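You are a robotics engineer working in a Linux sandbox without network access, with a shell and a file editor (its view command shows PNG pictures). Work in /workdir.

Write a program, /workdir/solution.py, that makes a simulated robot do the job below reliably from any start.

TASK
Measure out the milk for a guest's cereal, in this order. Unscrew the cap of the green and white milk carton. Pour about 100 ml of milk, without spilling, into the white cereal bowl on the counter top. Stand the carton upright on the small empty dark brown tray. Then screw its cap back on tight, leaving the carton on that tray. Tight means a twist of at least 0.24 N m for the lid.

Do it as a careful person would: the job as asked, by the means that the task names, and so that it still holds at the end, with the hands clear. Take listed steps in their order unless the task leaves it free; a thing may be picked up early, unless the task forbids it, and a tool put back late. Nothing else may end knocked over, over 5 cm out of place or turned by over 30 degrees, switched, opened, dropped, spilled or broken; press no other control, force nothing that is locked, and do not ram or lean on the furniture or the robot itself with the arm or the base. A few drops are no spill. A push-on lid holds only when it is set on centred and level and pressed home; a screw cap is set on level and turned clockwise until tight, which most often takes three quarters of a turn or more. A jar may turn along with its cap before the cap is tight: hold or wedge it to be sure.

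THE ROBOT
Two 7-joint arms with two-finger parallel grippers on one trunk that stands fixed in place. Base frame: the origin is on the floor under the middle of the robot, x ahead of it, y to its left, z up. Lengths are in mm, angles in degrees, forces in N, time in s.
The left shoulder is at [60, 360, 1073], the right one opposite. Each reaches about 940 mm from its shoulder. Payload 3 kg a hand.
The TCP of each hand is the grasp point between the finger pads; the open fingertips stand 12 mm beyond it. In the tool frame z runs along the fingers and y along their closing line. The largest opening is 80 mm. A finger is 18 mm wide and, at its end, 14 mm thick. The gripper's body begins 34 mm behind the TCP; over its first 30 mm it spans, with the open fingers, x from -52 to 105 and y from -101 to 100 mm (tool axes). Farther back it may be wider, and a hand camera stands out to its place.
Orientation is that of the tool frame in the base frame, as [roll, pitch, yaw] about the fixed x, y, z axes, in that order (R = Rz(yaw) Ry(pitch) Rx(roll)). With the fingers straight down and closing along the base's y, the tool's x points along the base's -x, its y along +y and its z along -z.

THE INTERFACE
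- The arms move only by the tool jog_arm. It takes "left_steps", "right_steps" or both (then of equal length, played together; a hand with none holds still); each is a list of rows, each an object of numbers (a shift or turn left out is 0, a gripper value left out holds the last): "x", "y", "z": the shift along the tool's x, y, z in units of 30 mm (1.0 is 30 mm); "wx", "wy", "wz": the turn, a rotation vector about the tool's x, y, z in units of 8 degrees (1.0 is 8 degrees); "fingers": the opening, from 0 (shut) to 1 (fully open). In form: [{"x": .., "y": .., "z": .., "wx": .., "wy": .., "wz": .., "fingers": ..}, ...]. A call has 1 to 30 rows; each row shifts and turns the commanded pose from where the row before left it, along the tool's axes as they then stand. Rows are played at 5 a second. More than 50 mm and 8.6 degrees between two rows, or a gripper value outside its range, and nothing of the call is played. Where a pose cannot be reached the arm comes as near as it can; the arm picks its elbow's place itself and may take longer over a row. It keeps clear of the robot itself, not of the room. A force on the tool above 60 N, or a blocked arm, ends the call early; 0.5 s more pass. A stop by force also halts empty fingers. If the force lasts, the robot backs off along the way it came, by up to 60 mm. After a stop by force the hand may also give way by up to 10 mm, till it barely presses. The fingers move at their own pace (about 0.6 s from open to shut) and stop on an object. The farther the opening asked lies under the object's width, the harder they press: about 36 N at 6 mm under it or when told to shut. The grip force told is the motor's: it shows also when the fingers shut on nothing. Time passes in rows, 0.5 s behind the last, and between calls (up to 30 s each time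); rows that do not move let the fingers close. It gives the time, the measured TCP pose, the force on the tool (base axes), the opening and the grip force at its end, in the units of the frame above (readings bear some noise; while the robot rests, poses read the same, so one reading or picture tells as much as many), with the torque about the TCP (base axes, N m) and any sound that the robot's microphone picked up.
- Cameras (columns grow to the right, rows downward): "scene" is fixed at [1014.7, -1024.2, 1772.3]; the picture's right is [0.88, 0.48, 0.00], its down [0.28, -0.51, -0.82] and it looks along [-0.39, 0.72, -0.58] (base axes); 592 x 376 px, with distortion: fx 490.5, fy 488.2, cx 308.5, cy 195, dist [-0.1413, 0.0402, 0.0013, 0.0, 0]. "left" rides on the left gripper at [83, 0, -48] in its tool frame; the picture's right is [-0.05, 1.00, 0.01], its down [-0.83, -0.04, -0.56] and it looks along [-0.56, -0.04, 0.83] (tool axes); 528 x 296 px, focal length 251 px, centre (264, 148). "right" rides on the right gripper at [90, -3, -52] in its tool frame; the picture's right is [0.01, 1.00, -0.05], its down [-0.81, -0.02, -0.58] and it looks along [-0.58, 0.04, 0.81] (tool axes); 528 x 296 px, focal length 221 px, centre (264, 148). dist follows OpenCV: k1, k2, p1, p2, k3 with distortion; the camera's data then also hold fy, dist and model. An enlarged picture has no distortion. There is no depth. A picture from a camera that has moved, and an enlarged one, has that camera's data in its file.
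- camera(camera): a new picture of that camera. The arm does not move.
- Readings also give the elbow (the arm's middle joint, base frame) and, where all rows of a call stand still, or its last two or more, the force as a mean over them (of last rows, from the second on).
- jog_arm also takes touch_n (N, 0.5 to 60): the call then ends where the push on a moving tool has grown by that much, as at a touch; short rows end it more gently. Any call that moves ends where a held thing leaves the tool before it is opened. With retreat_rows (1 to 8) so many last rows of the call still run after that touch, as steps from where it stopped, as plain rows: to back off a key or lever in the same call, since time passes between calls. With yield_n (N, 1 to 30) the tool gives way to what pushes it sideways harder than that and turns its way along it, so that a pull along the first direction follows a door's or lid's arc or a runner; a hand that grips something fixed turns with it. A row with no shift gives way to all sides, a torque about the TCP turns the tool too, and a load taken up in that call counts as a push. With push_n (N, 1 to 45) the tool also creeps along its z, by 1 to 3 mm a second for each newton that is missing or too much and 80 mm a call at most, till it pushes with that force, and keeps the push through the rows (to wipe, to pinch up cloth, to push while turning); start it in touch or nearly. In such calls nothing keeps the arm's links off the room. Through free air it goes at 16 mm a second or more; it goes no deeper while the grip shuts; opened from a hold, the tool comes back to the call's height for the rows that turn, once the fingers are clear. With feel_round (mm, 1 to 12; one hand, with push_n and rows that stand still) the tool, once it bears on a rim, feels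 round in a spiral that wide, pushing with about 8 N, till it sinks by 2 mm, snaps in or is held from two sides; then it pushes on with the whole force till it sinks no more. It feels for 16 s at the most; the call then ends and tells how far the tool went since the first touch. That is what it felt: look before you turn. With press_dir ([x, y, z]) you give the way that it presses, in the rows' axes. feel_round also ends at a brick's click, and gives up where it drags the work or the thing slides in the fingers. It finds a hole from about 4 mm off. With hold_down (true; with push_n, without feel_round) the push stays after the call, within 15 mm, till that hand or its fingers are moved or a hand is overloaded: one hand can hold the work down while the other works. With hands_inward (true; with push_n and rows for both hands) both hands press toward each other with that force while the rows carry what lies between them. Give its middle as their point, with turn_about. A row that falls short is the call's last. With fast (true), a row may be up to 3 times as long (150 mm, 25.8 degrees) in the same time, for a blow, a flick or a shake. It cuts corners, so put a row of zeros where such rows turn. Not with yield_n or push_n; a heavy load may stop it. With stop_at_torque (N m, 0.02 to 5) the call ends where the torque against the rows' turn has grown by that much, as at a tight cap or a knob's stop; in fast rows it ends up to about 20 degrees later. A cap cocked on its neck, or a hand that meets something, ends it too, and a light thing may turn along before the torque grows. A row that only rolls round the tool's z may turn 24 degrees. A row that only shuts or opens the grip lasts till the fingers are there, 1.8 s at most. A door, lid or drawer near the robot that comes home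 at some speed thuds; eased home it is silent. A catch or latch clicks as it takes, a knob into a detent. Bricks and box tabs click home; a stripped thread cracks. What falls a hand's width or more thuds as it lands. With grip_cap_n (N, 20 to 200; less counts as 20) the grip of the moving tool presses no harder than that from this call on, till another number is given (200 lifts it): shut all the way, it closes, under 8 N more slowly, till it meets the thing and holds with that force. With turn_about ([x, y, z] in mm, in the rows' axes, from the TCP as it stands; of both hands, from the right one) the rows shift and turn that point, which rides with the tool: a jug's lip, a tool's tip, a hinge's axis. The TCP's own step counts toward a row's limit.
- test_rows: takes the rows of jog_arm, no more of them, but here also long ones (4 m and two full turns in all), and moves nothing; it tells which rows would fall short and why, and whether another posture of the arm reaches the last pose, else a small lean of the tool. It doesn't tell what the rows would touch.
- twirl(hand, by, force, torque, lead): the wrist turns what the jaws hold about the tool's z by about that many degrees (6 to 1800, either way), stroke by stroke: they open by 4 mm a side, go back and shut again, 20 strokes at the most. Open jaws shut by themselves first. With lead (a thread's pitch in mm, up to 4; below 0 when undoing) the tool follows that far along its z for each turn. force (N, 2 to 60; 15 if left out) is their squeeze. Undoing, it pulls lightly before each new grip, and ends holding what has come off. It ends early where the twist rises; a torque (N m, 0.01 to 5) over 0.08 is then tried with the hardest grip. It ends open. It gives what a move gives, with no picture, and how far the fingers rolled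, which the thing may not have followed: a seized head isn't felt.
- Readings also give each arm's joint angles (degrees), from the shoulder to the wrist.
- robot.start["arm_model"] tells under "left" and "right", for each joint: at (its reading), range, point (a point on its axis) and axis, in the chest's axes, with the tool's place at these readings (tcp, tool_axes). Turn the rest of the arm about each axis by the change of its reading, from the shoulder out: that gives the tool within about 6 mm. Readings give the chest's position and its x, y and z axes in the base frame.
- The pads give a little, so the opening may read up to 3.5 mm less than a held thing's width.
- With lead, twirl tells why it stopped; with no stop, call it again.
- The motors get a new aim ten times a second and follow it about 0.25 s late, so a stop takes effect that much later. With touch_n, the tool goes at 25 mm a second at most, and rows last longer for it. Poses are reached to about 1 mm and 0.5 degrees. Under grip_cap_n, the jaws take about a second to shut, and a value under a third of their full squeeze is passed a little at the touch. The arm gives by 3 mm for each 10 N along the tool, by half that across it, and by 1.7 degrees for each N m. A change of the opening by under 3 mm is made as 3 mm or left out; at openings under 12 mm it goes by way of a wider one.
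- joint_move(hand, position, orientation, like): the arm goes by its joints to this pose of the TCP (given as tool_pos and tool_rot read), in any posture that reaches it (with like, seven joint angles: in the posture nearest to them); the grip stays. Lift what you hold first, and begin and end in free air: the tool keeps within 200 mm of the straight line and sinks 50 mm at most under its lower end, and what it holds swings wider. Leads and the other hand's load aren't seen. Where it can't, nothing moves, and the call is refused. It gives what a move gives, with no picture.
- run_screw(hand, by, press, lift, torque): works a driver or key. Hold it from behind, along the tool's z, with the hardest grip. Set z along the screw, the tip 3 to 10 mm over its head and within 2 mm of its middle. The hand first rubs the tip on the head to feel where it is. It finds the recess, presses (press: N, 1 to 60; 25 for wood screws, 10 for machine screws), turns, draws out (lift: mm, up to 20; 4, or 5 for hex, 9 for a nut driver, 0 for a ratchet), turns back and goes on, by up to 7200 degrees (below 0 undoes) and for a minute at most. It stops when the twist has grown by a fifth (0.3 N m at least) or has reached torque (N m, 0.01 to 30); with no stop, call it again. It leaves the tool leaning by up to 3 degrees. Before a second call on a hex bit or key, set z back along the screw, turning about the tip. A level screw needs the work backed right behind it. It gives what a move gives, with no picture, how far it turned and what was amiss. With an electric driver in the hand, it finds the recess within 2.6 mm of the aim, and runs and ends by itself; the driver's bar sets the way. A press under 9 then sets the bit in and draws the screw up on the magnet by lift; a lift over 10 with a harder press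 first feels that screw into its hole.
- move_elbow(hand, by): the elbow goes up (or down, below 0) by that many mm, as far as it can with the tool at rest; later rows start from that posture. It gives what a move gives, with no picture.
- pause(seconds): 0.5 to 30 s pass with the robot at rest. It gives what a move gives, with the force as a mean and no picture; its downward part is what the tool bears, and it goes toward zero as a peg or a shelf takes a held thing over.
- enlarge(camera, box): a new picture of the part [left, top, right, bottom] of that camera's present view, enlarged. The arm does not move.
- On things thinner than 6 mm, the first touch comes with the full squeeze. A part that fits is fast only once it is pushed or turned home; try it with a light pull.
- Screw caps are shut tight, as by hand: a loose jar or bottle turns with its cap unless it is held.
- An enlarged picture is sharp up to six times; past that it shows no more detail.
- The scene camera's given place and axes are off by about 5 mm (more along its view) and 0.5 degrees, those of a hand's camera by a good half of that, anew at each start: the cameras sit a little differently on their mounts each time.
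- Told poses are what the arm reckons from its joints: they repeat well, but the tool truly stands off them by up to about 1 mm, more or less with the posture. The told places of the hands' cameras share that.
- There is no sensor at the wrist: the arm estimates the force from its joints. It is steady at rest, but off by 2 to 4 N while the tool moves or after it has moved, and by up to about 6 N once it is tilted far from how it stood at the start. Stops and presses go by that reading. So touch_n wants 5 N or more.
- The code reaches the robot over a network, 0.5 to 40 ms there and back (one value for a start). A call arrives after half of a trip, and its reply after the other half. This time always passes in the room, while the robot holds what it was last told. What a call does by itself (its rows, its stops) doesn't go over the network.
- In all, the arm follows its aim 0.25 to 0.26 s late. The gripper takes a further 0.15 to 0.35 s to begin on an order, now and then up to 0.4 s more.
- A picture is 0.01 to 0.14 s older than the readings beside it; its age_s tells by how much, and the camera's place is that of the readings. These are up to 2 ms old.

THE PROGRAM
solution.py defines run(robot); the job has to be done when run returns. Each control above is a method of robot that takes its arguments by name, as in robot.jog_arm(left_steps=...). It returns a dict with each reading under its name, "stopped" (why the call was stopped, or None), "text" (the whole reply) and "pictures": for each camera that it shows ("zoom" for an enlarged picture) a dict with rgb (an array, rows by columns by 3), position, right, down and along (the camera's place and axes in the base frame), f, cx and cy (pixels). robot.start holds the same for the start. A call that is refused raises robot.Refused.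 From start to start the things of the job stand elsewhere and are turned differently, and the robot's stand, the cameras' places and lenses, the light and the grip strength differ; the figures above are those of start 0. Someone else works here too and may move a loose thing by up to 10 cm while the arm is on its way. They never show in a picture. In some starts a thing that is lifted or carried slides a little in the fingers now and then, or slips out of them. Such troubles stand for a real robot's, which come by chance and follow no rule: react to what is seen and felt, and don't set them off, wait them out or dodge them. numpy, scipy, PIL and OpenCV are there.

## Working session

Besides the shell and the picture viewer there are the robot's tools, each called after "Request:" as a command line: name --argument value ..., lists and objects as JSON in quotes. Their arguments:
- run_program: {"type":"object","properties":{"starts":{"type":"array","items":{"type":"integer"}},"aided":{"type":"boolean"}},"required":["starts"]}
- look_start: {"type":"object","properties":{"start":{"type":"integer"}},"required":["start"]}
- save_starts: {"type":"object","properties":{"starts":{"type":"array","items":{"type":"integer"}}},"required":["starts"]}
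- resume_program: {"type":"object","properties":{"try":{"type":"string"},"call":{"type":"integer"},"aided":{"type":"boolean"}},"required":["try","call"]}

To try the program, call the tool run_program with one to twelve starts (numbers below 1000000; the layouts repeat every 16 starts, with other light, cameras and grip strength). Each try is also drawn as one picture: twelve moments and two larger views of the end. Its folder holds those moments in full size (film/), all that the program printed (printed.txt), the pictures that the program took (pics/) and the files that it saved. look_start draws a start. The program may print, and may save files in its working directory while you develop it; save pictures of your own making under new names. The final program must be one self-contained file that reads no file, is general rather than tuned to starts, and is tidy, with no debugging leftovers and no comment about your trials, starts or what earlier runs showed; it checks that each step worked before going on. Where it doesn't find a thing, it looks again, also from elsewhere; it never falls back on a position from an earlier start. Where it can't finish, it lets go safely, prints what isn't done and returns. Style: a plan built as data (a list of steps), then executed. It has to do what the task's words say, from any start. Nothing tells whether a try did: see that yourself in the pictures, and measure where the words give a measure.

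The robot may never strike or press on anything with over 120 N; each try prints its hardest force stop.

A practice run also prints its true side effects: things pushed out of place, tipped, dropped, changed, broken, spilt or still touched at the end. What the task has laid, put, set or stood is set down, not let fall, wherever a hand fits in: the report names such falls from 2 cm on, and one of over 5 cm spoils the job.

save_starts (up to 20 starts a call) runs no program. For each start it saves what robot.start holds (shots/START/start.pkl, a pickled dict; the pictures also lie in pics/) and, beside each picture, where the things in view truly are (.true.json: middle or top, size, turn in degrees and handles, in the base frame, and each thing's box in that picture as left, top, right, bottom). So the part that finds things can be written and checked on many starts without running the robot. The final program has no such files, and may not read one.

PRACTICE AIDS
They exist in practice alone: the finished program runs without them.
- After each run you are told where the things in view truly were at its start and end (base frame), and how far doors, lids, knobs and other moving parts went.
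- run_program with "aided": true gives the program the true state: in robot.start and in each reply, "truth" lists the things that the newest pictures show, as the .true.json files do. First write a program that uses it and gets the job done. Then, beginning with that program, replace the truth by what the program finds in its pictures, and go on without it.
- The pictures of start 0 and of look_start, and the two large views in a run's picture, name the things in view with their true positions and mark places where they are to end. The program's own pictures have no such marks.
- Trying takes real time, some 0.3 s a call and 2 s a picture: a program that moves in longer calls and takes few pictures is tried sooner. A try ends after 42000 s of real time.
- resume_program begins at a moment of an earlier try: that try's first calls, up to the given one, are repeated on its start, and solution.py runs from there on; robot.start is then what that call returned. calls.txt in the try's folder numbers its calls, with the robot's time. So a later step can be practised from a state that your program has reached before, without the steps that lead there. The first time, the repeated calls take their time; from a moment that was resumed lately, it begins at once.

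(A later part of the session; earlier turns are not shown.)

```bash
cd /workdir && ls runs | tail -20 && cat runs/017_start4/notes.txt | head -100; echo ------; cat runs/017_start6/notes.txt | head -100
```

```text
015_start2
015_start3
015_start5
015_start6
015_start7
015_start8
015_start9
016_start0
016_start12
016_start13
016_start4
016_start5
016_start6
016_start7
017_start12
017_start13
017_start4
017_start5
017_start6
017_start7
0 START 4
9 DONE survey 2.8 14 [568.8 -92.8 871.5] 151.972 [ 615.3 -273.1  927.5] [610.7  57.9 883.5]
17    see_carton (([569.1 -91.2 872.7] 153.838) pic)
19    see_carton (([569.  -90.8 872.7] 153.965) pic)
21    see_carton (([569.  -90.9 872.7] 154.095) pic)
22 DONE take_carton 26.1 40 [566.7 -91.9 872.7] 153.367 [ 615.3 -273.1  927.5] [610.7  57.9 883.5]
22 > locate_spout 26.1
27    wears_cap True
31    stop twirl OFF -420.0
34    wears_cap False
34 DONE unscrew_cap 73.2 161 [568.6 -92.4 872.9] 156.095 [ 615.3 -273.1  927.5] [610.7  57.9 883.5]
34 > carry_to_bowl 73.2
36    look_for ([ 614.9 -273.1  927.5] 66.858)
38    find_sag 0.0
40    find_sag 0.0
42    fit_rim (([ 613.2 -271.3  927.5] 66.858) 0.708)
43    fit_rim (([ 613.4 -271.   927.5] 66.858) 0.713)
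44    find_sag 1.0
46    fit_rim (([ 613.1 -271.4  927.5] 66.858) 0.728)
48    fit_rim (([ 613.3 -271.1  927.5] 66.858) 0.7)
48    stir 0.013
50    fit_rim (([ 613.3 -271.3  927.5] 66.858) 0.709)
50    stir 0.013
51    stop jog_arm stopped in row 1 (left hand): the held thing left the tool  heard: thud
52 FAILURE the carton could not be carried all the way (stopped in row 1 (left hand): the held thing left the tool; the commanded pose is now the measured one) ['perform', 'pour_milk', 'tip', 'carry']
52 > recover 89.0
55 > move_carton 94.6
56    find_sag 6.0
58    find_sag 6.0
59 > set_carton_down 98.1
60    stop jog_arm stopped in row 8 (right hand): TOUCH 
61    stop jog_arm stopped in row 16 (right hand): TOUCH 
62    stop jog_arm stopped in row 3 (right hand): TOUCH 
65 > carry_to_bowl 108.7
67    look_for ([ 614.  -273.6  927.5] 66.553)
69    find_sag 0.0
71    find_sag 0.0
73    fit_rim (([ 613.5 -270.6  927.5] 66.553) 0.707)
74    fit_rim (([ 613.4 -270.7  927.5] 66.553) 0.728)
75    find_sag 0.0
77    fit_rim (([ 613.4 -270.6  927.5] 66.553) 0.722)
79    fit_rim (([ 613.4 -270.7  927.5] 66.553) 0.7)
79    stir 0.018
81    fit_rim (([ 613.3 -270.7  927.5] 66.553) 0.696)
81    stir 0.02
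83    fit_rim (([ 613.5 -270.6  927.5] 66.553) 0.671)
83    stir 0.013
85    fit_rim (([ 613.5 -270.5  927.5] 66.553) 0.637)
85    stir 0.012
87    find_sag 0.0
88 DONE pour_milk 125.9 295 [567.6 -92.8 872.5] 156.2 [ 613.5 -270.6  927.5] [610.7  57.9 883.5]
91    cap_places [array([ 698.1, -130.6,  876.5])]
93    look_for ([610.1  56.7 883.5] 10.004)
94    find_sag 1.0
96    find_sag 1.0
98    find_sag 1.0
100    tray_is_there True
100 > set_carton_down 138.5
101    stop jog_arm stopped in row 23 (right hand): TOUCH 
102    stop jog_arm stopped in row 4 (right hand): TOUCH 
106    tray_is_there True
106 DONE stand_on_tray 148.7 344 [609.9  56.  875.7] 189.7 [ 613.5 -270.6  927.5] [610.1  56.7 883.5]
106 > fetch_cap 148.7
113 > search_cap 160.8
116    cap_places [array([ 698.7, -131.4,  876.5])]
117    find_cap ([ 699.2 -131.5  876.5] False)
119 > pick_cap 168.4
123    find_cap ([ 698.8 -127.1  876.5] False)
125    stop jog_arm stopped in row 14 (right hand): TOUCH 
125    find_cap ([ 695.8 -128.3  880.7] False)
128 > pass_cap 183.9
148    see_carton (([608.9  60.9 879.3] 190.598) pic)
150    see_carton (([609.   60.9 879.3] 190.503) pic)
152    see_carton (([608.9  60.8 879.3] 190.701) pic)
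153 > locate_spout 228.8
158    wears_cap False
158 HOOK after locate_spout
161    stop jog_arm stopped in row 12 (left hand): it sank and bears again, or is held from two sides 
162    stop twirl the grip shut on nothing 770.0
165    wears_cap False
165 DONE screw_cap_on 313.7 703 [608.1  61.9 879.2] 8.028 [ 613.5 -270.6  927.5] [610.1  56.7 883.5]
165 > fetch_cap 313.7
173 > search_cap 327.6
176    cap_places []
177    cap_places []
180    cap_places []
181    cap_places []
184    cap_places []
185    cap_places []
188    cap_places []
189    cap_places []
189 FAILURE the cap has slipped from the fingers and is not to be found ['perform', 'screw_cap_on', 'fetch_cap', 'search_cap']
189 > recover 346.3
189 > find_carton_again 346.3
195    wears_cap False
195 > fetch_cap 355.6
197 > search_cap 360.2
200    cap_places []
201    cap_places []
204    cap_places []
------
0 START 6
10 DONE survey 2.9 16 [516.5 -50.2 879.8] 35.531 [693.6 -18.  935.8] [552.5 171.8 891.8]
18    see_carton (([518.7 -54.  877.3] 35.577) pic)
20    see_carton (([518.7 -54.  877.3] 35.627) pic)
22    see_carton (([518.6 -53.9 877.3] 35.433) pic)
23 DONE take_carton 26.5 45 [514.  -49.9 877.3] 35.873 [693.6 -18.  935.8] [552.5 171.8 891.8]
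23 > locate_spout 26.5
28    wears_cap True
32    stop twirl OFF -410.0
35    wears_cap False
35 DONE unscrew_cap 73.2 162 [516.1 -52.9 878. ] 36.08 [693.6 -18.  935.8] [552.5 171.8 891.8]
35 > carry_to_bowl 73.2
37    look_for ([701.8 -20.  935.8] 68.059)
39    find_sag 0.0
41    find_sag 0.0
43    fit_rim (([701.2 -19.9 935.8] 68.059) 0.884)
44    fit_rim (([701.2 -20.  935.8] 68.059) 0.884)
45    find_sag 0.0
47    fit_rim (([701.1 -20.1 935.8] 68.059) 0.89)
49    fit_rim (([701.  -20.  935.8] 68.059) 0.888)
49    stir 0.01
51    fit_rim (([701.  -20.  935.8] 68.059) 0.891)
51    stir 0.008
53    fit_rim (([701.1 -20.  935.8] 68.059) 0.887)
53    stir 0.009
55    fit_rim (([701.  -20.1 935.8] 68.059) 0.87)
55    stir 0.012
57    find_sag 0.0
58 DONE pour_milk 91.5 215 [516.1 -52.9 878. ] 36.08 [701.2 -19.9 935.8] [552.5 171.8 891.8]
61    stop jog_arm stopped in row 7 (right hand): the force on the tool passed its limit at 79 N (the readings are from after the stop) (hand on the other arm) 
61 FAILURE the left hand did not arrive (stopped in row 7 (right hand): the force on the tool passed its limit at 79 N (the readings are from after the stop) (hand on the other arm); the commanded pose is now the measured one) ['run', 'perform', 'f', 'go']
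61 > recover 96.4
62 FAILURE the carton could not be carried all the way (out of reach) ['put_back', 'tip_gently', 'tip', 'carry']
62 > recover 97.9
63 FAILURE the carton could not be carried all the way (out of reach) ['put_back', 'tip_gently', 'tip', 'carry']
63 > recover 99.3
65 > move_carton 103.3
66    find_sag 0.0
67 > set_carton_down 105.5
68    stop jog_arm stopped in row 30 (right hand): TOUCH 
69    stop jog_arm stopped in row 3 (right hand): TOUCH 
75    look_for ([550.9 171.6 891.8] 94.654)
76    find_sag 0.0
78    find_sag 0.0
80    find_sag 0.0
82    find_sag 0.0
84    tray_is_there True
84 > set_carton_down 126.5
85    stop jog_arm stopped in row 28 (right hand): TOUCH 
86    stop jog_arm stopped in row 4 (right hand): TOUCH 
90    tray_is_there True
90 DONE stand_on_tray 137.9 347 [551.4 172.  883.2] 94.7 [701.2 -19.9 935.8] [550.9 171.6 891.8]
90 > locate_spout 137.9
95    wears_cap False
98    stop twirl TIGHT 266.0
101    wears_cap True
101 DONE screw_cap_on 179.8 471 [549.2 171.9 882.3] 95.106 [701.2 -19.9 935.8] [550.9 171.6 891.8]
107    see_carton (([549.4 171.2 882.3] 94.435) pic)
107    wears_cap True
107 DONE clear_hands 186.8 484 [549.4 171.2 882.3] 94.435 [701.2 -19.9 935.8] [550.9 171.6 891.8]
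```

```bash
cd /workdir && cat dev/e_job.py
```

```text
# --------------------------------------------------------------------------
# The job. One hand, the holder, has the carton; the other, the capper, has the cap and watches.
# --------------------------------------------------------------------------

ATTEMPTS = 6
CARTON_FORCE = 20.0         # N; a hard grip would crush the carton
CAP_FORCE = 30.0
NO_FORCE_LIMIT = 200.0
CAP_OPENING = 44.0
THREAD_PITCH = 3.0
TIGHT_TORQUE = 0.45         # N m; well over the 0.24 asked for, as the twist is only estimated
LEAST_TURN = 200.0          # a cap that binds sooner than that sits cocked

# Where the pair of cameras stands to look over the counter, and where it aims.
LOOKOUTS = np.array([[[380, 0, 1450], [640, 0, 880]], [[350, 80, 1430], [580, 300, 880]],
                     [[350, -80, 1430], [580, -300, 880]], [[470, 0, 1440], [760, 0, 880]]], float)


def holds_cap(arm):
    return abs(arm.gap - 2 * CAP_RADIUS) < 4


class Job:
    """What is known of the things, and the steps that work on them."""

    def __init__(self, robot):
        self.link = Link(robot)
        self.arms = [Arm(self.link, "left"), Arm(self.link, "right")]
        self.capper = self.holder = None
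        self.counter = self.bowl = self.tray = None
        self.carton = None      # where it stands, or last stood
        self.bare_spot = None   # where it stood first
        self.held = None        # the carton as gripped, seen from the hand
        self.sag = 0.0          # how far it has slid down since
        self.gripped = self.lifted = False
        self.capped = True
        self.turned = 0.0       # how far the cap has been screwed on ...
        self.bound = False      # ... and whether it took the full twist then
        self.cap_lean = 0.0     # of the hand that picked the cap off the counter
        self.cap_awry = False   # held so that it can't go on the neck
        self.pour, self.milk = None, Milk()

    # ---- checks

    def knows_places(self):
        return self.holder is not None

    def holds_carton(self):
        return self.gripped and abs(self.holder.gap - 2 * CARTON_HALF + 2) < 7

    def cap_in_reach(self):
        return cap_posture(self.capper.model, self.carton.foot) is not None

    def is_open(self):
        return not self.capped

    def has_cap(self):
        return holds_cap(self.capper) and not self.cap_awry

    def has_poured(self):
        return self.milk.in_bowl > PORTION - LEEWAY

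    def is_on_tray(self):
        return not self.lifted and level_distance(self.carton.foot, self.tray.middle) < 15

    def is_tight(self):
        return self.capped and self.bound and self.turned > LEAST_TURN

    def is_finished(self):
        return not self.gripped and self.capped and tray_gap(self.carton.foot, self.tray) == 0

    # ---- looking

    @property
    def top(self):
        return self.carton.foot + TOP_HEIGHT * UP

    def in_the_way(self):
        """The shapes of the carton and the arm that holds it."""
        if not self.gripped:
            return [self.carton.foot + CARTON_SHAPE @ turn(UP, self.carton.yaw).T]
        pos, rot = self.holder.pose
        return [*(pos + laden_parts(self.sag) @ rot.T), *ball_shapes(self.holder.model.balls(self.holder.joints))]

    def view(self, place, reach, arm=None):
        """A close-up, by default from the capper, without what the carton and its arm cover."""
        return (arm or self.capper).close_up(place, reach).behind(self.in_the_way())

    def take_lookout(self, eye, aim):
        poses = {arm: arm.looking(eye + 170 * heading(90 * arm.side), aim + 60 * heading(90 * arm.side), 5)
                 for arm in self.arms}
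        for arm in sorted(self.arms, key=lambda arm: arm.side * (arm.pose[0][1] - poses[arm][0][1])):
            arm.follow(between(arm.pose, poses[arm], 45, 8))

    def survey(self):
        """Finds carton, bowl and tray, and gives the cap to the arm nearer to the tray."""
        bowls, trays = [], []
        for number, lookout in enumerate(LOOKOUTS):
            self.take_lookout(*lookout)
            if number == 0:
                for arm in self.arms:
                    arm.lens_error = find_lens_error(arm.close_up(arm.pose[0], 38).seen_from(arm.pose), arm.gap)
            pictures = [arm.picture() for arm in self.arms]
            self.carton = find_carton(pictures, True) or find_carton(pictures[::-1], True) or self.carton
            if self.carton is None:
                continue
            self.bare_spot, self.counter = self.carton.foot, self.carton.foot[2]
            for arm, picture in zip(self.arms, pictures):
                for fits, find, reach in ((bowls, find_bowl, 110), (trays, find_tray, 130)):
                    rough = find(picture.behind(self.in_the_way()), self.counter)[0]
                    if rough:
                        fits.append(find(self.view(rough[0], reach, arm), self.counter))
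            self.bowl, self.tray = best_fit(bowls, 0)[0], best_fit(trays, 0)[0]
            if self.bowl and self.tray:
                self.capper, self.holder = sorted(
                    self.arms, key=lambda arm: level_distance(arm.model.shoulder, self.tray.middle)
                    - level_distance(arm.model.shoulder, self.bowl.rim))
                return
        missing = [name for name in ("carton", "bowl", "tray") if getattr(self, name) is None]
        raise Failure(f"the {missing[0]} was not found")

    def stand_by(self, target, aside=330.0, ahead=540.0):
        """Takes the capper up to its own side, looking at the target."""
        capper = self.capper
        out = np.clip(capper.side * target[1] + aside, min(aside, 330), 560)
        capper.rise_to(self.counter + OVER_CARTON + 30)
        capper.go(capper.looking(np.array([ahead, capper.side * out, self.counter + 560]), target, 10))

    def look_for(self, name, find, place):
        """The bowl or the tray as the capper's camera shows it now: near its place, or from elsewhere."""
        for standpoint in (None, (420, 400), (250, 500), (420, 620)):
            if standpoint:
                self.stand_by(place, *standpoint)
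            thing = find(self.view(place, 130), self.counter)[0]
            if thing is None or level_distance(thing[0], place) > 15:
                rough = find(self.view(place, 260), self.counter)[0] or thing
                thing = rough and find(self.view(rough[0], 130), self.counter)[0]
            if thing:
                return thing
        raise Failure(f"the {name} is not seen any more")

    def see_carton(self):
        """The carton as the capper's camera shows it now (or None), and the picture."""
        picture = self.capper.close_up(self.top, 70)
        carton, match = fit_carton([picture], self.carton, self.capped)
        if match < 0.75:
            picture = self.capper.close_up(self.top, 180)
            carton = find_carton([picture], self.capped, self.carton.foot[2])
        return carton, picture

    def has_moved(self, carton, by):
        return level_distance(carton.foot, self.carton.foot) > by or abs(wrap(carton.yaw - self.carton.yaw, 90)) > 10

    def find_carton_again(self):
        self.park()
        for lookout in LOOKOUTS:
            self.take_lookout(*lookout)
            pictures = [arm.picture() for arm in self.arms]
            carton = find_carton(pictures, self.capped) or find_carton(pictures[::-1], self.capped)
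            if carton:
                self.carton, self.capped = carton, wears_cap(pictures, carton)
                return
        raise Failure("no upright carton is to be seen any more")

    # ---- taking, carrying and leaving the carton

    def choose_grip(self):
        model = self.holder.model
        for grip in grips(model, self.carton, self.bowl):
            if self.has_poured():
                return grip
            ways = pours(model, grip.holding, self.counter, self.bowl)
            if ways and stands(model, ways[0].holding, self.counter, self.bowl, self.tray, self.capper.model):
                return grip
        raise Failure("the carton, bowl and tray can't all be reached")

    def take_carton(self):
        """Grips the standing carton, unless it is held; both cameras watch on the way that it stays where it is."""
        if self.gripped:
            return
        holder, grip = self.holder, self.choose_grip()
        self.stand_by(self.top, 420, 400)
        if holder.gap < 78:
            holder.set_gap(80)
        holder.swing(grip.posture)
        pictures = []
        for up in (190, 110):
            holder.go(grip_pose(self.carton.foot, grip.yaw, STAND_OFF, up))
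            pictures.append(holder.close_up(self.top, 70))
            carton, match = fit_carton(pictures, self.carton, self.capped)
            if match < 0.65 or self.has_moved(carton, 20):
                raise Failure("the carton does not stay in one place")
            self.carton = carton
        yaw = grip.yaw + wrap(self.carton.yaw - grip.yaw, 90)
        for back, up in ((STAND_OFF, 20), (55, 0), (0, 0)):
            pose = grip_pose(self.carton.foot, yaw, back, up)
            holder.feel(pose, 9, step=5)
            carton = self.see_carton()[0]
            if not holder.is_at(pose) or (carton and self.has_moved(carton, 12)):
                holder.feel(grip_pose(self.carton.foot, yaw, STAND_OFF, up), 15, step=5)
                raise Failure("the fingers did not get round the carton")
        self.shut_on_carton()

    def shut_on_carton(self):
        quarter_turns = round((self.carton.yaw - bearing(self.holder.pose[1][:, 2])) / 90)
        self.held = Carton(np.array([GRIP_SHORT, 0, -GRIP_HEIGHT]), 90.0 * quarter_turns)
        self.gripped, self.sag = True, 0.0
        self.holder.grip(CARTON_FORCE)
        self.check_hold()

    def check_hold(self):
        if not self.holds_carton():
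            pose = self.holder.pose
            self.carton = Carton(at_height(held_foot(pose), self.counter), bearing(pose[1][:, 2]) + self.held.yaw)
            self.lifted = False
            raise Failure("the carton is not between the fingers")

    def carry(self, way):
        stopped = self.holder.follow(way)
        if stopped:
            self.link.wait()
        self.check_hold()
        if not self.holder.is_at(way[-1]):
            raise Failure(f"the carton could not be carried all the way ({stopped or 'out of reach'})")

    def see_sag(self):
        pos, rot = self.holder.pose
        self.sag = find_sag(self.holder.picture().seen_from((pos, rot @ fingers_level(0).T)), self.held)

    def lift_carton(self, height=CARRY_HEIGHT):
        """Brings the carton's foot to that height over the counter, however far it has slid in the fingers."""
        for _ in range(ATTEMPTS):
            self.see_sag()
            if self.sag > 45 and level_distance(held_foot(self.holder.pose), self.carton.foot) < 10:
                self.set_carton_down(self.carton.foot[2])
            self.lifted = True
            (pos, rot), z = self.holder.pose, self.counter + GRIP_HEIGHT + self.sag + height
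            if pos[2] > z - 4:
                return
            self.carry(between((pos, rot), (at_height(pos, z), rot), 12, 5, eased=True))
        raise Failure("the carton keeps sliding through the fingers")

    def set_carton_down(self, floor):
        """Lowers the carton till it is borne, lets it stand by itself, and takes hold of it again."""
        holder = self.holder
        pos, rot = holder.pose
        for _ in range(ATTEMPTS):
            height = holder.pose[0][2]
            touched = holder.feel((at_height(pos, floor + GRIP_HEIGHT - 14), rot), 6, step=1.5)
            self.check_hold()
            if touched and height - holder.pose[0][2] < 0.6:
                break
        else:
            raise Failure("the carton did not come to stand on anything")
        self.lifted = False
        holder.set_gap(80)
        holder.go((at_height(holder.pose[0], floor + GRIP_HEIGHT), rot), step=8)
        self.carton = Carton(held_foot(holder.pose), bearing(rot[:, 2]) + self.held.yaw)
        self.shut_on_carton()

    def move_carton(self, foot, yaw):
        """Stands the held carton at foot, with the hand pointing along yaw."""
        self.lift_carton()
        pos, rot = grip_pose(foot, yaw)
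        self.carry(carry_way(self.holder.pose, (at_height(pos, self.holder.pose[0][2]), rot), self.bowl))
        self.set_carton_down(foot[2])

    def put_back(self):
        """Stands a lifted carton where it last stood."""
        if self.lifted:
            if self.tilt > 5:
                self.tip_gently(0)
            self.stand_by(self.carton.foot)
            self.move_carton(self.carton.foot, self.carton.yaw - self.held.yaw)

    def bring_within_reach(self):
        """Moves the carton to a free spot nearer to the capper."""
        self.take_carton()
        holder, model = self.holder, self.capper.model
        inward, yaw = bearing(model.shoulder - self.carton.foot), bearing(holder.pose[1][:, 2])
        for distance, slant in itertools.product(range(20, 220, 20), (0, 20, -20, 40, -40, 60)):
            shift = distance * heading(inward + self.capper.side * slant)
            foot = self.carton.foot + shift
            if (tray_gap(foot, self.tray) > 55 and level_distance(foot, self.bowl.rim) > 140
                    and cap_posture(model, foot - 0.15 * shift) is not None
                    and rate(holder.model, holder.joints, [grip_pose(foot, yaw)], self.counter, self.bowl)[0] > 5):
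                self.move_carton(foot, yaw)
                return
        raise Failure("there is no spot where both hands reach the carton")

    def leave_carton(self):
        holder = self.holder
        self.put_back()
        if self.gripped:
            holder.set_gap(80)
            self.gripped = False
            self.stand_by(self.top)
            holder.shift(-STAND_OFF * holder.pose[1][:, 2], step=15)
            holder.go((holder.pose[0] + 60 * UP, fingers_level(bearing(holder.pose[1][:, 2]))))

    def park(self):
        """Leaves the carton and takes both hands up to their own sides, fingers down."""
        self.leave_carton()
        for arm in (self.capper, self.holder):
            pose = np.array([420, 400 * arm.side, self.counter + SWING_HEIGHT + 50]), fingers_down(0)
            if not arm.is_at(pose):
                arm.rise_to(self.counter + SWING_HEIGHT)
                arm.swing(arm.model.track(arm.model.rest, [pose])[-1])

    # ---- the cap

    def locate_spout(self):
        """Looks at the carton's top from two sides; ends hovering over it."""
        capper, foot, pictures = self.capper, self.carton.foot, []
        outward = bearing(foot - capper.model.shoulder)
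        capper.go((foot + (CAP_GRIP + 2 * HOVER) * UP - 40 * heading(outward), fingers_down(outward - 45)))
        for slant in (-45, 45):
            capper.go((foot + (CAP_GRIP + HOVER) * UP, fingers_down(outward + slant)))
            pictures.append(capper.close_up(self.top, 60))
        carton = find_carton(pictures, self.capped, foot[2])
< truncated lines 322-340 >
...), 9)
        if not capper.is_at(self.over_spout(0), 2.5):
            raise Failure("the fingers did not get round the cap")

    def seat_cap(self):
        """Presses the held cap on the neck; if it stays up on the rim, feels round for its seat."""
        capper = self.capper
        capper.go(self.over_spout(17), step=10)
        capper.jog([{}] * 12, push_n=8)
        if capper.pose[0][2] > self.over_spout(5)[0][2]:
            capper.jog([{}] * 12, push_n=8, feel_round=5)

    def turn_cap(self, by):
        """Turns the cap, clockwise till it binds, or (below 0) till it comes off."""
        options = dict(lead=THREAD_PITCH, torque=TIGHT_TORQUE) if by > 0 else dict(lead=-THREAD_PITCH / 3)
        stopped, turned = self.capper.twirl(by, force=CAP_FORCE, **options)
        self.capped, self.bound = "come off" not in stopped, "torque asked for" in stopped
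        self.turned = max(self.turned + turned, 0.0) * self.capped

    def unscrew_cap(self):
        self.take_carton()
        self.locate_spout()
        if self.capped:
            self.reach_round_cap()
            self.turn_cap(-1080)
        if self.capped:
            self.turn_cap(180)      # frees a cap that is jammed at the start of its thread
        self.leave_spout()

    def screw_cap_on(self):
        """Sets the cap on the neck and turns it tight; one that has bound too soon is taken off first."""
        if self.capped and self.bound:
            self.unscrew_cap()
        if not (self.capped or self.has_cap()):
            self.fetch_cap()
        self.take_carton()
        self.locate_spout()
        if self.has_cap():
            self.seat_cap()
        elif self.capped:
            self.reach_round_cap()
        if self.capped or self.has_cap():
            self.turn_cap(900)
        self.leave_spout()

    # ---- a cap that has slipped from the fingers

    def search_cap(self):
        for eye, aim in LOOKOUTS:
            self.take_lookout(eye, aim)
            for arm in self.arms:
                for place in cap_places(self.view(aim, 200, arm), self.counter):
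                    cap = find_cap(self.view(place, 40, arm), self.counter)
                    if cap:
                        self.park()
                        return cap
        raise Failure("the cap has slipped from the fingers and is not to be found")

    def pick_cap(self, cap):
        """Picks the cap up from above, with the hand and the lean that suit best; finds its height by touch."""
        arms = (self.capper, self.holder) if cap.upright else (self.holder, self.capper)
        for self.cap_lean, arm in itertools.product((0, 18), arms):
            rot = picking_turn(arm.model, cap.middle, self.cap_lean, self.bowl, self.carton)
            if rot is not None:
                break
        else:
            raise Failure("the cap has slipped from the fingers and lies where neither hand gets at it")
        arm.set_gap(CAP_OPENING)
        for up in (OVER_CARTON, 60):
            arm.go((cap.middle + up * UP, rot))
        picture = self.view(cap.middle, 40, arm)
        cap = find_cap(picture, self.counter)
        if cap is None:
            raise Failure("the cap is not where it lay")
        arm.go((cap.middle + 28 * UP, rot))
        arm.feel((cap.middle - 8 * UP, rot), 6, step=1.5)
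        height = arm.pose[0][2]
        cap = find_cap(picture, height - FINGERTIPS) or cap
        arm.go((at_height(cap.middle, height + 1), rot))
        self.cap_awry = self.cap_lean > 0 or cap.upright != (arm is self.capper)
        arm.grip(NO_FORCE_LIMIT)
        arm.rise_to(self.counter + SWING_HEIGHT)

    def lay_cap_down(self, arm):
        """Lays the held cap on a free spot of the counter that both hands reach."""
        for part, end in itertools.product(np.linspace(0, 1, 11), (self.tray.middle, self.bowl.rim)):
            place = at_height(self.bare_spot + part * (end - self.bare_spot), self.counter)
            turns = [picking_turn(other.model, place, lean, self.bowl, self.carton)
                     for other, lean in ((arm, self.cap_lean), (self.capper, 0), (self.holder, 0))]
            on_rim = tray_gap(place, self.tray) < 30 < level_distance(place, self.tray.middle) + 15
            if not on_rim and all(rot is not None for rot in turns):
                for up in (OVER_CARTON, 40):
                    arm.go((place + up * UP, turns[0]))
                arm.feel((place, turns[0]), 6, step=2)
                arm.set_gap(CAP_OPENING)
                arm.rise_to(self.counter + SWING_HEIGHT)
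                return
        raise Failure("there is no free spot for the cap")

    def free_hands(self):
        """Sets down what the hands hold and takes them away."""
        self.park()
        for arm in filter(holds_cap, self.arms):
            self.lay_cap_down(arm)
            self.park()

    def pass_cap(self):
        """Passes the cap from the holder to the capper, which turns it over."""
        def facing(arm, back):
            rot = fingers_level(-90 * arm.side) @ turn(UP, 90 * arm.side if arm is holder else 0)
            return np.array([520, 0, self.counter + SWING_HEIGHT]) - back * rot[:, 2], rot

        capper, holder = self.capper, self.holder
        capper.set_gap(CAP_OPENING)
        for arm, back in ((holder, 100), (capper, 100), (holder, 0), (capper, 45)):
            arm.go(facing(arm, back))
        capper.feel(facing(capper, 9), 9)
        capper.grip(NO_FORCE_LIMIT)
        if holds_cap(capper):
            holder.set_gap(CAP_OPENING)
        capper.go(facing(capper, 100), step=15)

    def fetch_cap(self):
        """Gets the cap back into the capper: straight from the counter, or upside down by way of the holder."""
        for _ in range(3):
            self.free_hands()
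            self.pick_cap(self.search_cap())
            if holds_cap(self.holder) and not self.cap_awry:
                self.pass_cap()
            if self.has_cap():
                self.park()
                return
        raise Failure("the cap could not be picked up")

    # ---- pouring

    @property
    def tilt(self):
        return math.degrees(math.acos(min(self.holder.pose[1][2, 0], 1)))

    def tipped(self, tilts):
        return [pour_pose(self.bowl, self.counter, self.pour.yaw, self.pour.side, tilt, self.sag) for tilt in tilts]

    def tip(self, tilts):
        """Takes the carton through the tilts, one a row."""
        self.milk.note_tilts(self.link.time, tilts)
        self.carry(self.tipped(tilts))

    def tip_gently(self, tilt):
        rows = 3 + round(abs(tilt - self.tilt) / 5)
        self.tip(self.tilt + (tilt - self.tilt) * (1 - np.cos(np.linspace(0, np.pi, rows + 1)[1:])) / 2)

    def choose_pour(self):
        """Sets the way to pour and gives the pose from which the capper can watch it."""
        model, joints = self.holder.model, self.holder.joints
        for self.pour in pours(model, joints, self.counter, self.bowl):
            postures = model.track(joints, self.pour.way[::-3][::-1] + self.tipped((25, 50, 65, 80)))
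            if postures:
                passing = laden_balls(model, postures)
                watch = watching_pose(self.capper, self.bowl, np.vstack([passing, passing + [0, 0, 30, 0]]),
                                      laden_balls(model, postures[-2:]))
                if watch:
                    return watch
        raise Failure("there is no way to pour into the bowl and watch it")

    def see_bowl(self):
        """A close-up of the bowl's place, and the bowl if it is there (else None)."""
        picture = self.view(self.bowl.rim + 8 * UP, 82)
        bowl, match = fit_rim(picture, self.bowl)
        return picture, (bowl if match > 0.28 and level_distance(bowl.rim, self.bowl.rim) < 12 else None)

    def watch_bowl(self):
        picture, bowl = self.see_bowl()
        if bowl is None:
            raise Failure("the bowl does not stay in one place")
        return picture

    def carry_to_bowl(self):
        holder, capper = self.holder, self.capper
        for _ in range(ATTEMPTS):
            watch = self.choose_pour()
            capper.go(watch)
            planned, self.bowl = self.bowl, self.look_for("bowl", find_bowl, self.bowl.rim)
            if level_distance(planned.rim, self.bowl.rim) < 15:
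                capper.go(watch)
                self.lift_carton()
                self.carry(carry_way(holder.pose, self.tipped([0])[0], self.bowl))
                bowl = self.see_bowl()[1]
                if bowl:
                    self.bowl = bowl
                    return
        raise Failure("the bowl does not stay in one place")

    def find_brink(self):
        """Tips the carton on step by step till the first milk shows in the bowl, which tells how full it is."""
        tilt, before, calm = self.tilt, self.watch_bowl(), [0.015]
        while tilt < 98:
            if len(calm) % 3 == 0:
                self.see_sag()
            tilt = min(tilt + 7, tilt_for(volume_for(tilt, 0), SEARCH_HEAD))
            self.tip([tilt])
            picture = self.watch_bowl()
            change = stir(before, picture, self.bowl)
            if change > max(0.05, 2.2 * np.median(calm)):
                self.milk.in_carton = volume_for(tilt, FIRST_HEAD)
                return
            before, calm = picture, calm + [change]
        raise Failure("no milk comes out of the carton")

    def measure_milk(self, first, expected):
        """Reads the level in the bowl; if that is unclear, goes by whether the bowl has changed since first."""
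        pictures = []
        while len(pictures) < 7:
            self.link.wait()
            pictures.append(self.watch_bowl())
            amount, clarity = find_milk(pictures[-3:], self.bowl)
            if len(pictures) > 1 and clarity > 0.15:
                break
        else:
            amount = expected if stir(first, pictures[-1], self.bowl) > 0.035 else self.milk.in_bowl
        self.milk.found_in_bowl(amount)

    def pour_milk(self):
        """Pours in parts, measuring the bowl after each."""
        milk = self.milk
        self.take_carton()
        self.carry_to_bowl()
        first = self.watch_bowl()
        if max(milk.tilts) > 0:
            self.measure_milk(first, milk.in_bowl)
        for _ in range(ATTEMPTS):
            if self.has_poured():
                break
            self.see_sag()
            self.tip_gently(tilt_for(milk.in_carton, -5))
            if milk.in_bowl < LEEWAY:
                self.find_brink()
            amount = min(PORTION - milk.in_bowl, MOST_AT_ONCE)
            self.tip(pouring_tilts(milk.in_carton, amount, self.tilt))
            self.measure_milk(first, milk.in_bowl + amount)
        self.see_sag()
        self.tip_gently(0)

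    # ---- the tray

    def tray_is_there(self):
        tray, match = fit_tray(self.view(self.tray.middle, 130), self.tray, 0.2)
        return match > 0.6 and level_distance(tray.middle, self.tray.middle) < 8

    def cap_lies_by_tray(self):
        return not self.has_cap() and any(
            level_distance(place, self.tray.middle) < min(170, level_distance(place, self.carton.foot))
            for place in cap_places(self.view(self.tray.middle, 170), self.counter))

    def stand_on_tray(self):
        holder = self.holder
        self.stand_by(self.tray.middle + 120 * UP)
        if self.cap_lies_by_tray():
            self.fetch_cap()
        self.take_carton()
        for _ in range(ATTEMPTS):
            self.stand_by(self.tray.middle + 120 * UP)
            self.tray = self.look_for("tray", find_tray, self.tray.middle)
            self.lift_carton()
            ways = stands(holder.model, holder.joints, self.counter, self.bowl, self.tray, self.capper.model)
            if not ways:
                raise Failure("the tray can't be reached")
            way = [holder.pose] + ways[0].way
            near = max(1, [tray_gap(held_foot(pose), self.tray) < 90 for pose in way].index(True))
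            self.carry(way[:near])
            self.lift_carton(CARRY_HEIGHT + 8)
            over = [(at_height(pos, holder.pose[0][2]), rot) for pos, rot in way[near - 1:]]
            self.carry(over)
            if self.tray_is_there():
                self.set_carton_down(self.counter + TRAY_FLOOR)
                if self.tray_is_there():
                    return
                self.lift_carton(CARRY_HEIGHT + 8)
            self.carry([(at_height(pos, holder.pose[0][2]), rot) for pos, rot in over[::-1]])
        raise Failure("the tray does not stay in one place")

    # ---- the end

    def clear_hands(self):
        self.leave_carton()
        carton, picture = self.see_carton()
        if carton is None:
            raise Failure("no upright carton is to be seen any more")
        self.carton, self.capped = carton, wears_cap([picture], carton)

    def recover(self):
        """Gets back to a standing carton whose place is known."""
        if self.lifted:
            self.put_back()
        elif self.knows_places():
            self.find_carton_again()

    def give_up(self):
        with contextlib.suppress(Failure):
            if self.knows_places():
                self.free_hands()


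# --------------------------------------------------------------------------
# The plan
# --------------------------------------------------------------------------

Step = namedtuple("Step", "name do is_done")

PLAN = [
    Step("find the carton, the bowl and the tray", Job.survey, Job.knows_places),
    Step("take hold of the carton", Job.take_carton, Job.holds_carton),
    Step("bring the carton within reach of both hands", Job.bring_within_reach, Job.cap_in_reach),
    Step("unscrew the cap", Job.unscrew_cap, Job.is_open),
    Step("pour 100 ml of milk into the bowl", Job.pour_milk, Job.has_poured),
    Step("stand the carton on the tray", Job.stand_on_tray, Job.is_on_tray),
    Step("screw the cap on tight", Job.screw_cap_on, Job.is_tight),
    Step("leave the carton, shut, on the tray", Job.clear_hands, Job.is_finished),
]


def perform(job, step):
    """Works at a step till its check holds; after a failure, gets back to a known state first."""
    trouble = None
    for _ in range(ATTEMPTS):
        try:
            if trouble:
                job.recover()
            if not step.is_done(job):
                step.do(job)
            if step.is_done(job):
                return
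            trouble = None
        except Failure as failure:
            trouble = failure
    raise trouble or Failure("it did not work out in several attempts")


def run(robot):
    job = Job(robot)
    for number, step in enumerate(PLAN):
        try:
            perform(job, step)
        except Failure as failure:
            job.give_up()
            print(f"Could not {step.name}: {failure}.")
            print("Not done:", "; ".join(rest.name for rest in PLAN[number:]))
            return
    print(f"Done, with about {job.milk.in_bowl:.0f} ml of milk in the bowl.")
```

```bash
cd /workdir && sed -n 318,345p dev/e_job.py; tail -n +100 runs/017_start4/notes.txt | head -60; cat dev/x_s1.py; ls runs/017_start4 runs/017_start4/film | head -40
```

```text
        for slant in (-45, 45):
            capper.go((foot + (CAP_GRIP + HOVER) * UP, fingers_down(outward + slant)))
            pictures.append(capper.close_up(self.top, 60))
        carton = find_carton(pictures, self.capped, foot[2])
        if carton is None:
            raise Failure("the carton's top is not seen where it is held")
        self.carton, self.capped = carton, wears_cap(pictures, carton)

    def over_spout(self, up):
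        return self.carton.foot + (CAP_GRIP + up) * UP, fingers_down(bearing(-self.capper.pose[1][:, 0]))

    def leave_spout(self):
        """Rises from the spout, moves aside, and looks whether the cap is on."""
        capper = self.capper
        capper.go(self.over_spout(HOVER), step=8)
        capper.shift(50 * UP + 45 * heading(bearing(capper.model.shoulder - self.carton.foot)))
        self.capped = wears_cap([capper.close_up(self.top, 60)], self.carton)

    def reach_round_cap(self):
        capper = self.capper
        capper.set_gap(CAP_OPENING)
        capper.go(self.over_spout(18), step=15)
        capper.feel(self.over_spout(0), 9)
        if not capper.is_at(self.over_spout(0), 2.5):
            raise Failure("the fingers did not get round the cap")

    def seat_cap(self):
        """Presses the held cap on the neck; if it stays up on the rim, feels round for its seat."""
204    cap_places []
205    cap_places []
208    cap_places []
209    cap_places []
212    cap_places []
213    cap_places []
213 FAILURE the cap has slipped from the fingers and is not to be found ['perform', 'screw_cap_on', 'fetch_cap', 'search_cap']
213 > recover 379.2
213 > find_carton_again 379.2
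219    wears_cap False
219 > fetch_cap 389.8
221 > search_cap 395.0
224    cap_places []
225    cap_places []
228    cap_places []
229    cap_places []
232    cap_places []
233    cap_places []
236    cap_places []
237    cap_places []
237 FAILURE the cap has slipped from the fingers and is not to be found ['perform', 'screw_cap_on', 'fetch_cap', 'search_cap']
237 > recover 412.4
237 > find_carton_again 412.4
243    wears_cap False
243 > fetch_cap 421.8
245 > search_cap 426.1
248    cap_places []
249    cap_places []
252    cap_places []
253    cap_places []
256    cap_places []
257    cap_places []
260    cap_places []
261    cap_places []
261 FAILURE the cap has slipped from the fingers and is not to be found ['perform', 'screw_cap_on', 'fetch_cap', 'search_cap']
261 > recover 443.3
261 > find_carton_again 443.3
267    wears_cap False
267 > fetch_cap 453.4
269 > search_cap 458.6
272    cap_places []
273    cap_places []
276    cap_places []
277    cap_places []
280    cap_places []
281    cap_places []
284    cap_places []
285    cap_places []
285 FAILURE the cap has slipped from the fingers and is not to be found ['perform', 'screw_cap_on', 'fetch_cap', 'search_cap']
285 > give_up 479.6
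SCEN={7:[dry,spout_off(-5)],4:[dry,spout_off(4,1)],
 5:[dry,at('stand_on_tray',drop_at(lambda j:j.tray.middle+[20,10,0]))],
 6:[dry,at('stand_on_tray',drop_at(lambda j:np.array([573,52,0.])))],
 12:[dry,at('screw_cap_on',flip_at(lambda j:j.bare_spot+[30,0,0]))],
 13:[dry,drop_on_neck]}
runs/017_start4:
calls.txt
film
film.png
log.pkl
notes.txt
pics
printed.txt
solution.py
state_pour_milk.pkl
state_screw_cap_on.pkl
state_stand_on_tray.pkl
state_survey.pkl
state_take_carton.pkl
state_unscrew_cap.pkl

runs/017_start4/film:
00_0s.png
01_19s.png
02_71s.png
03_89s.png
04_106s.png
05_135s.png
06_161s.png
07_205s.png
08_246s.png
09_346s.png
10_432s.png
11_485s.png
```

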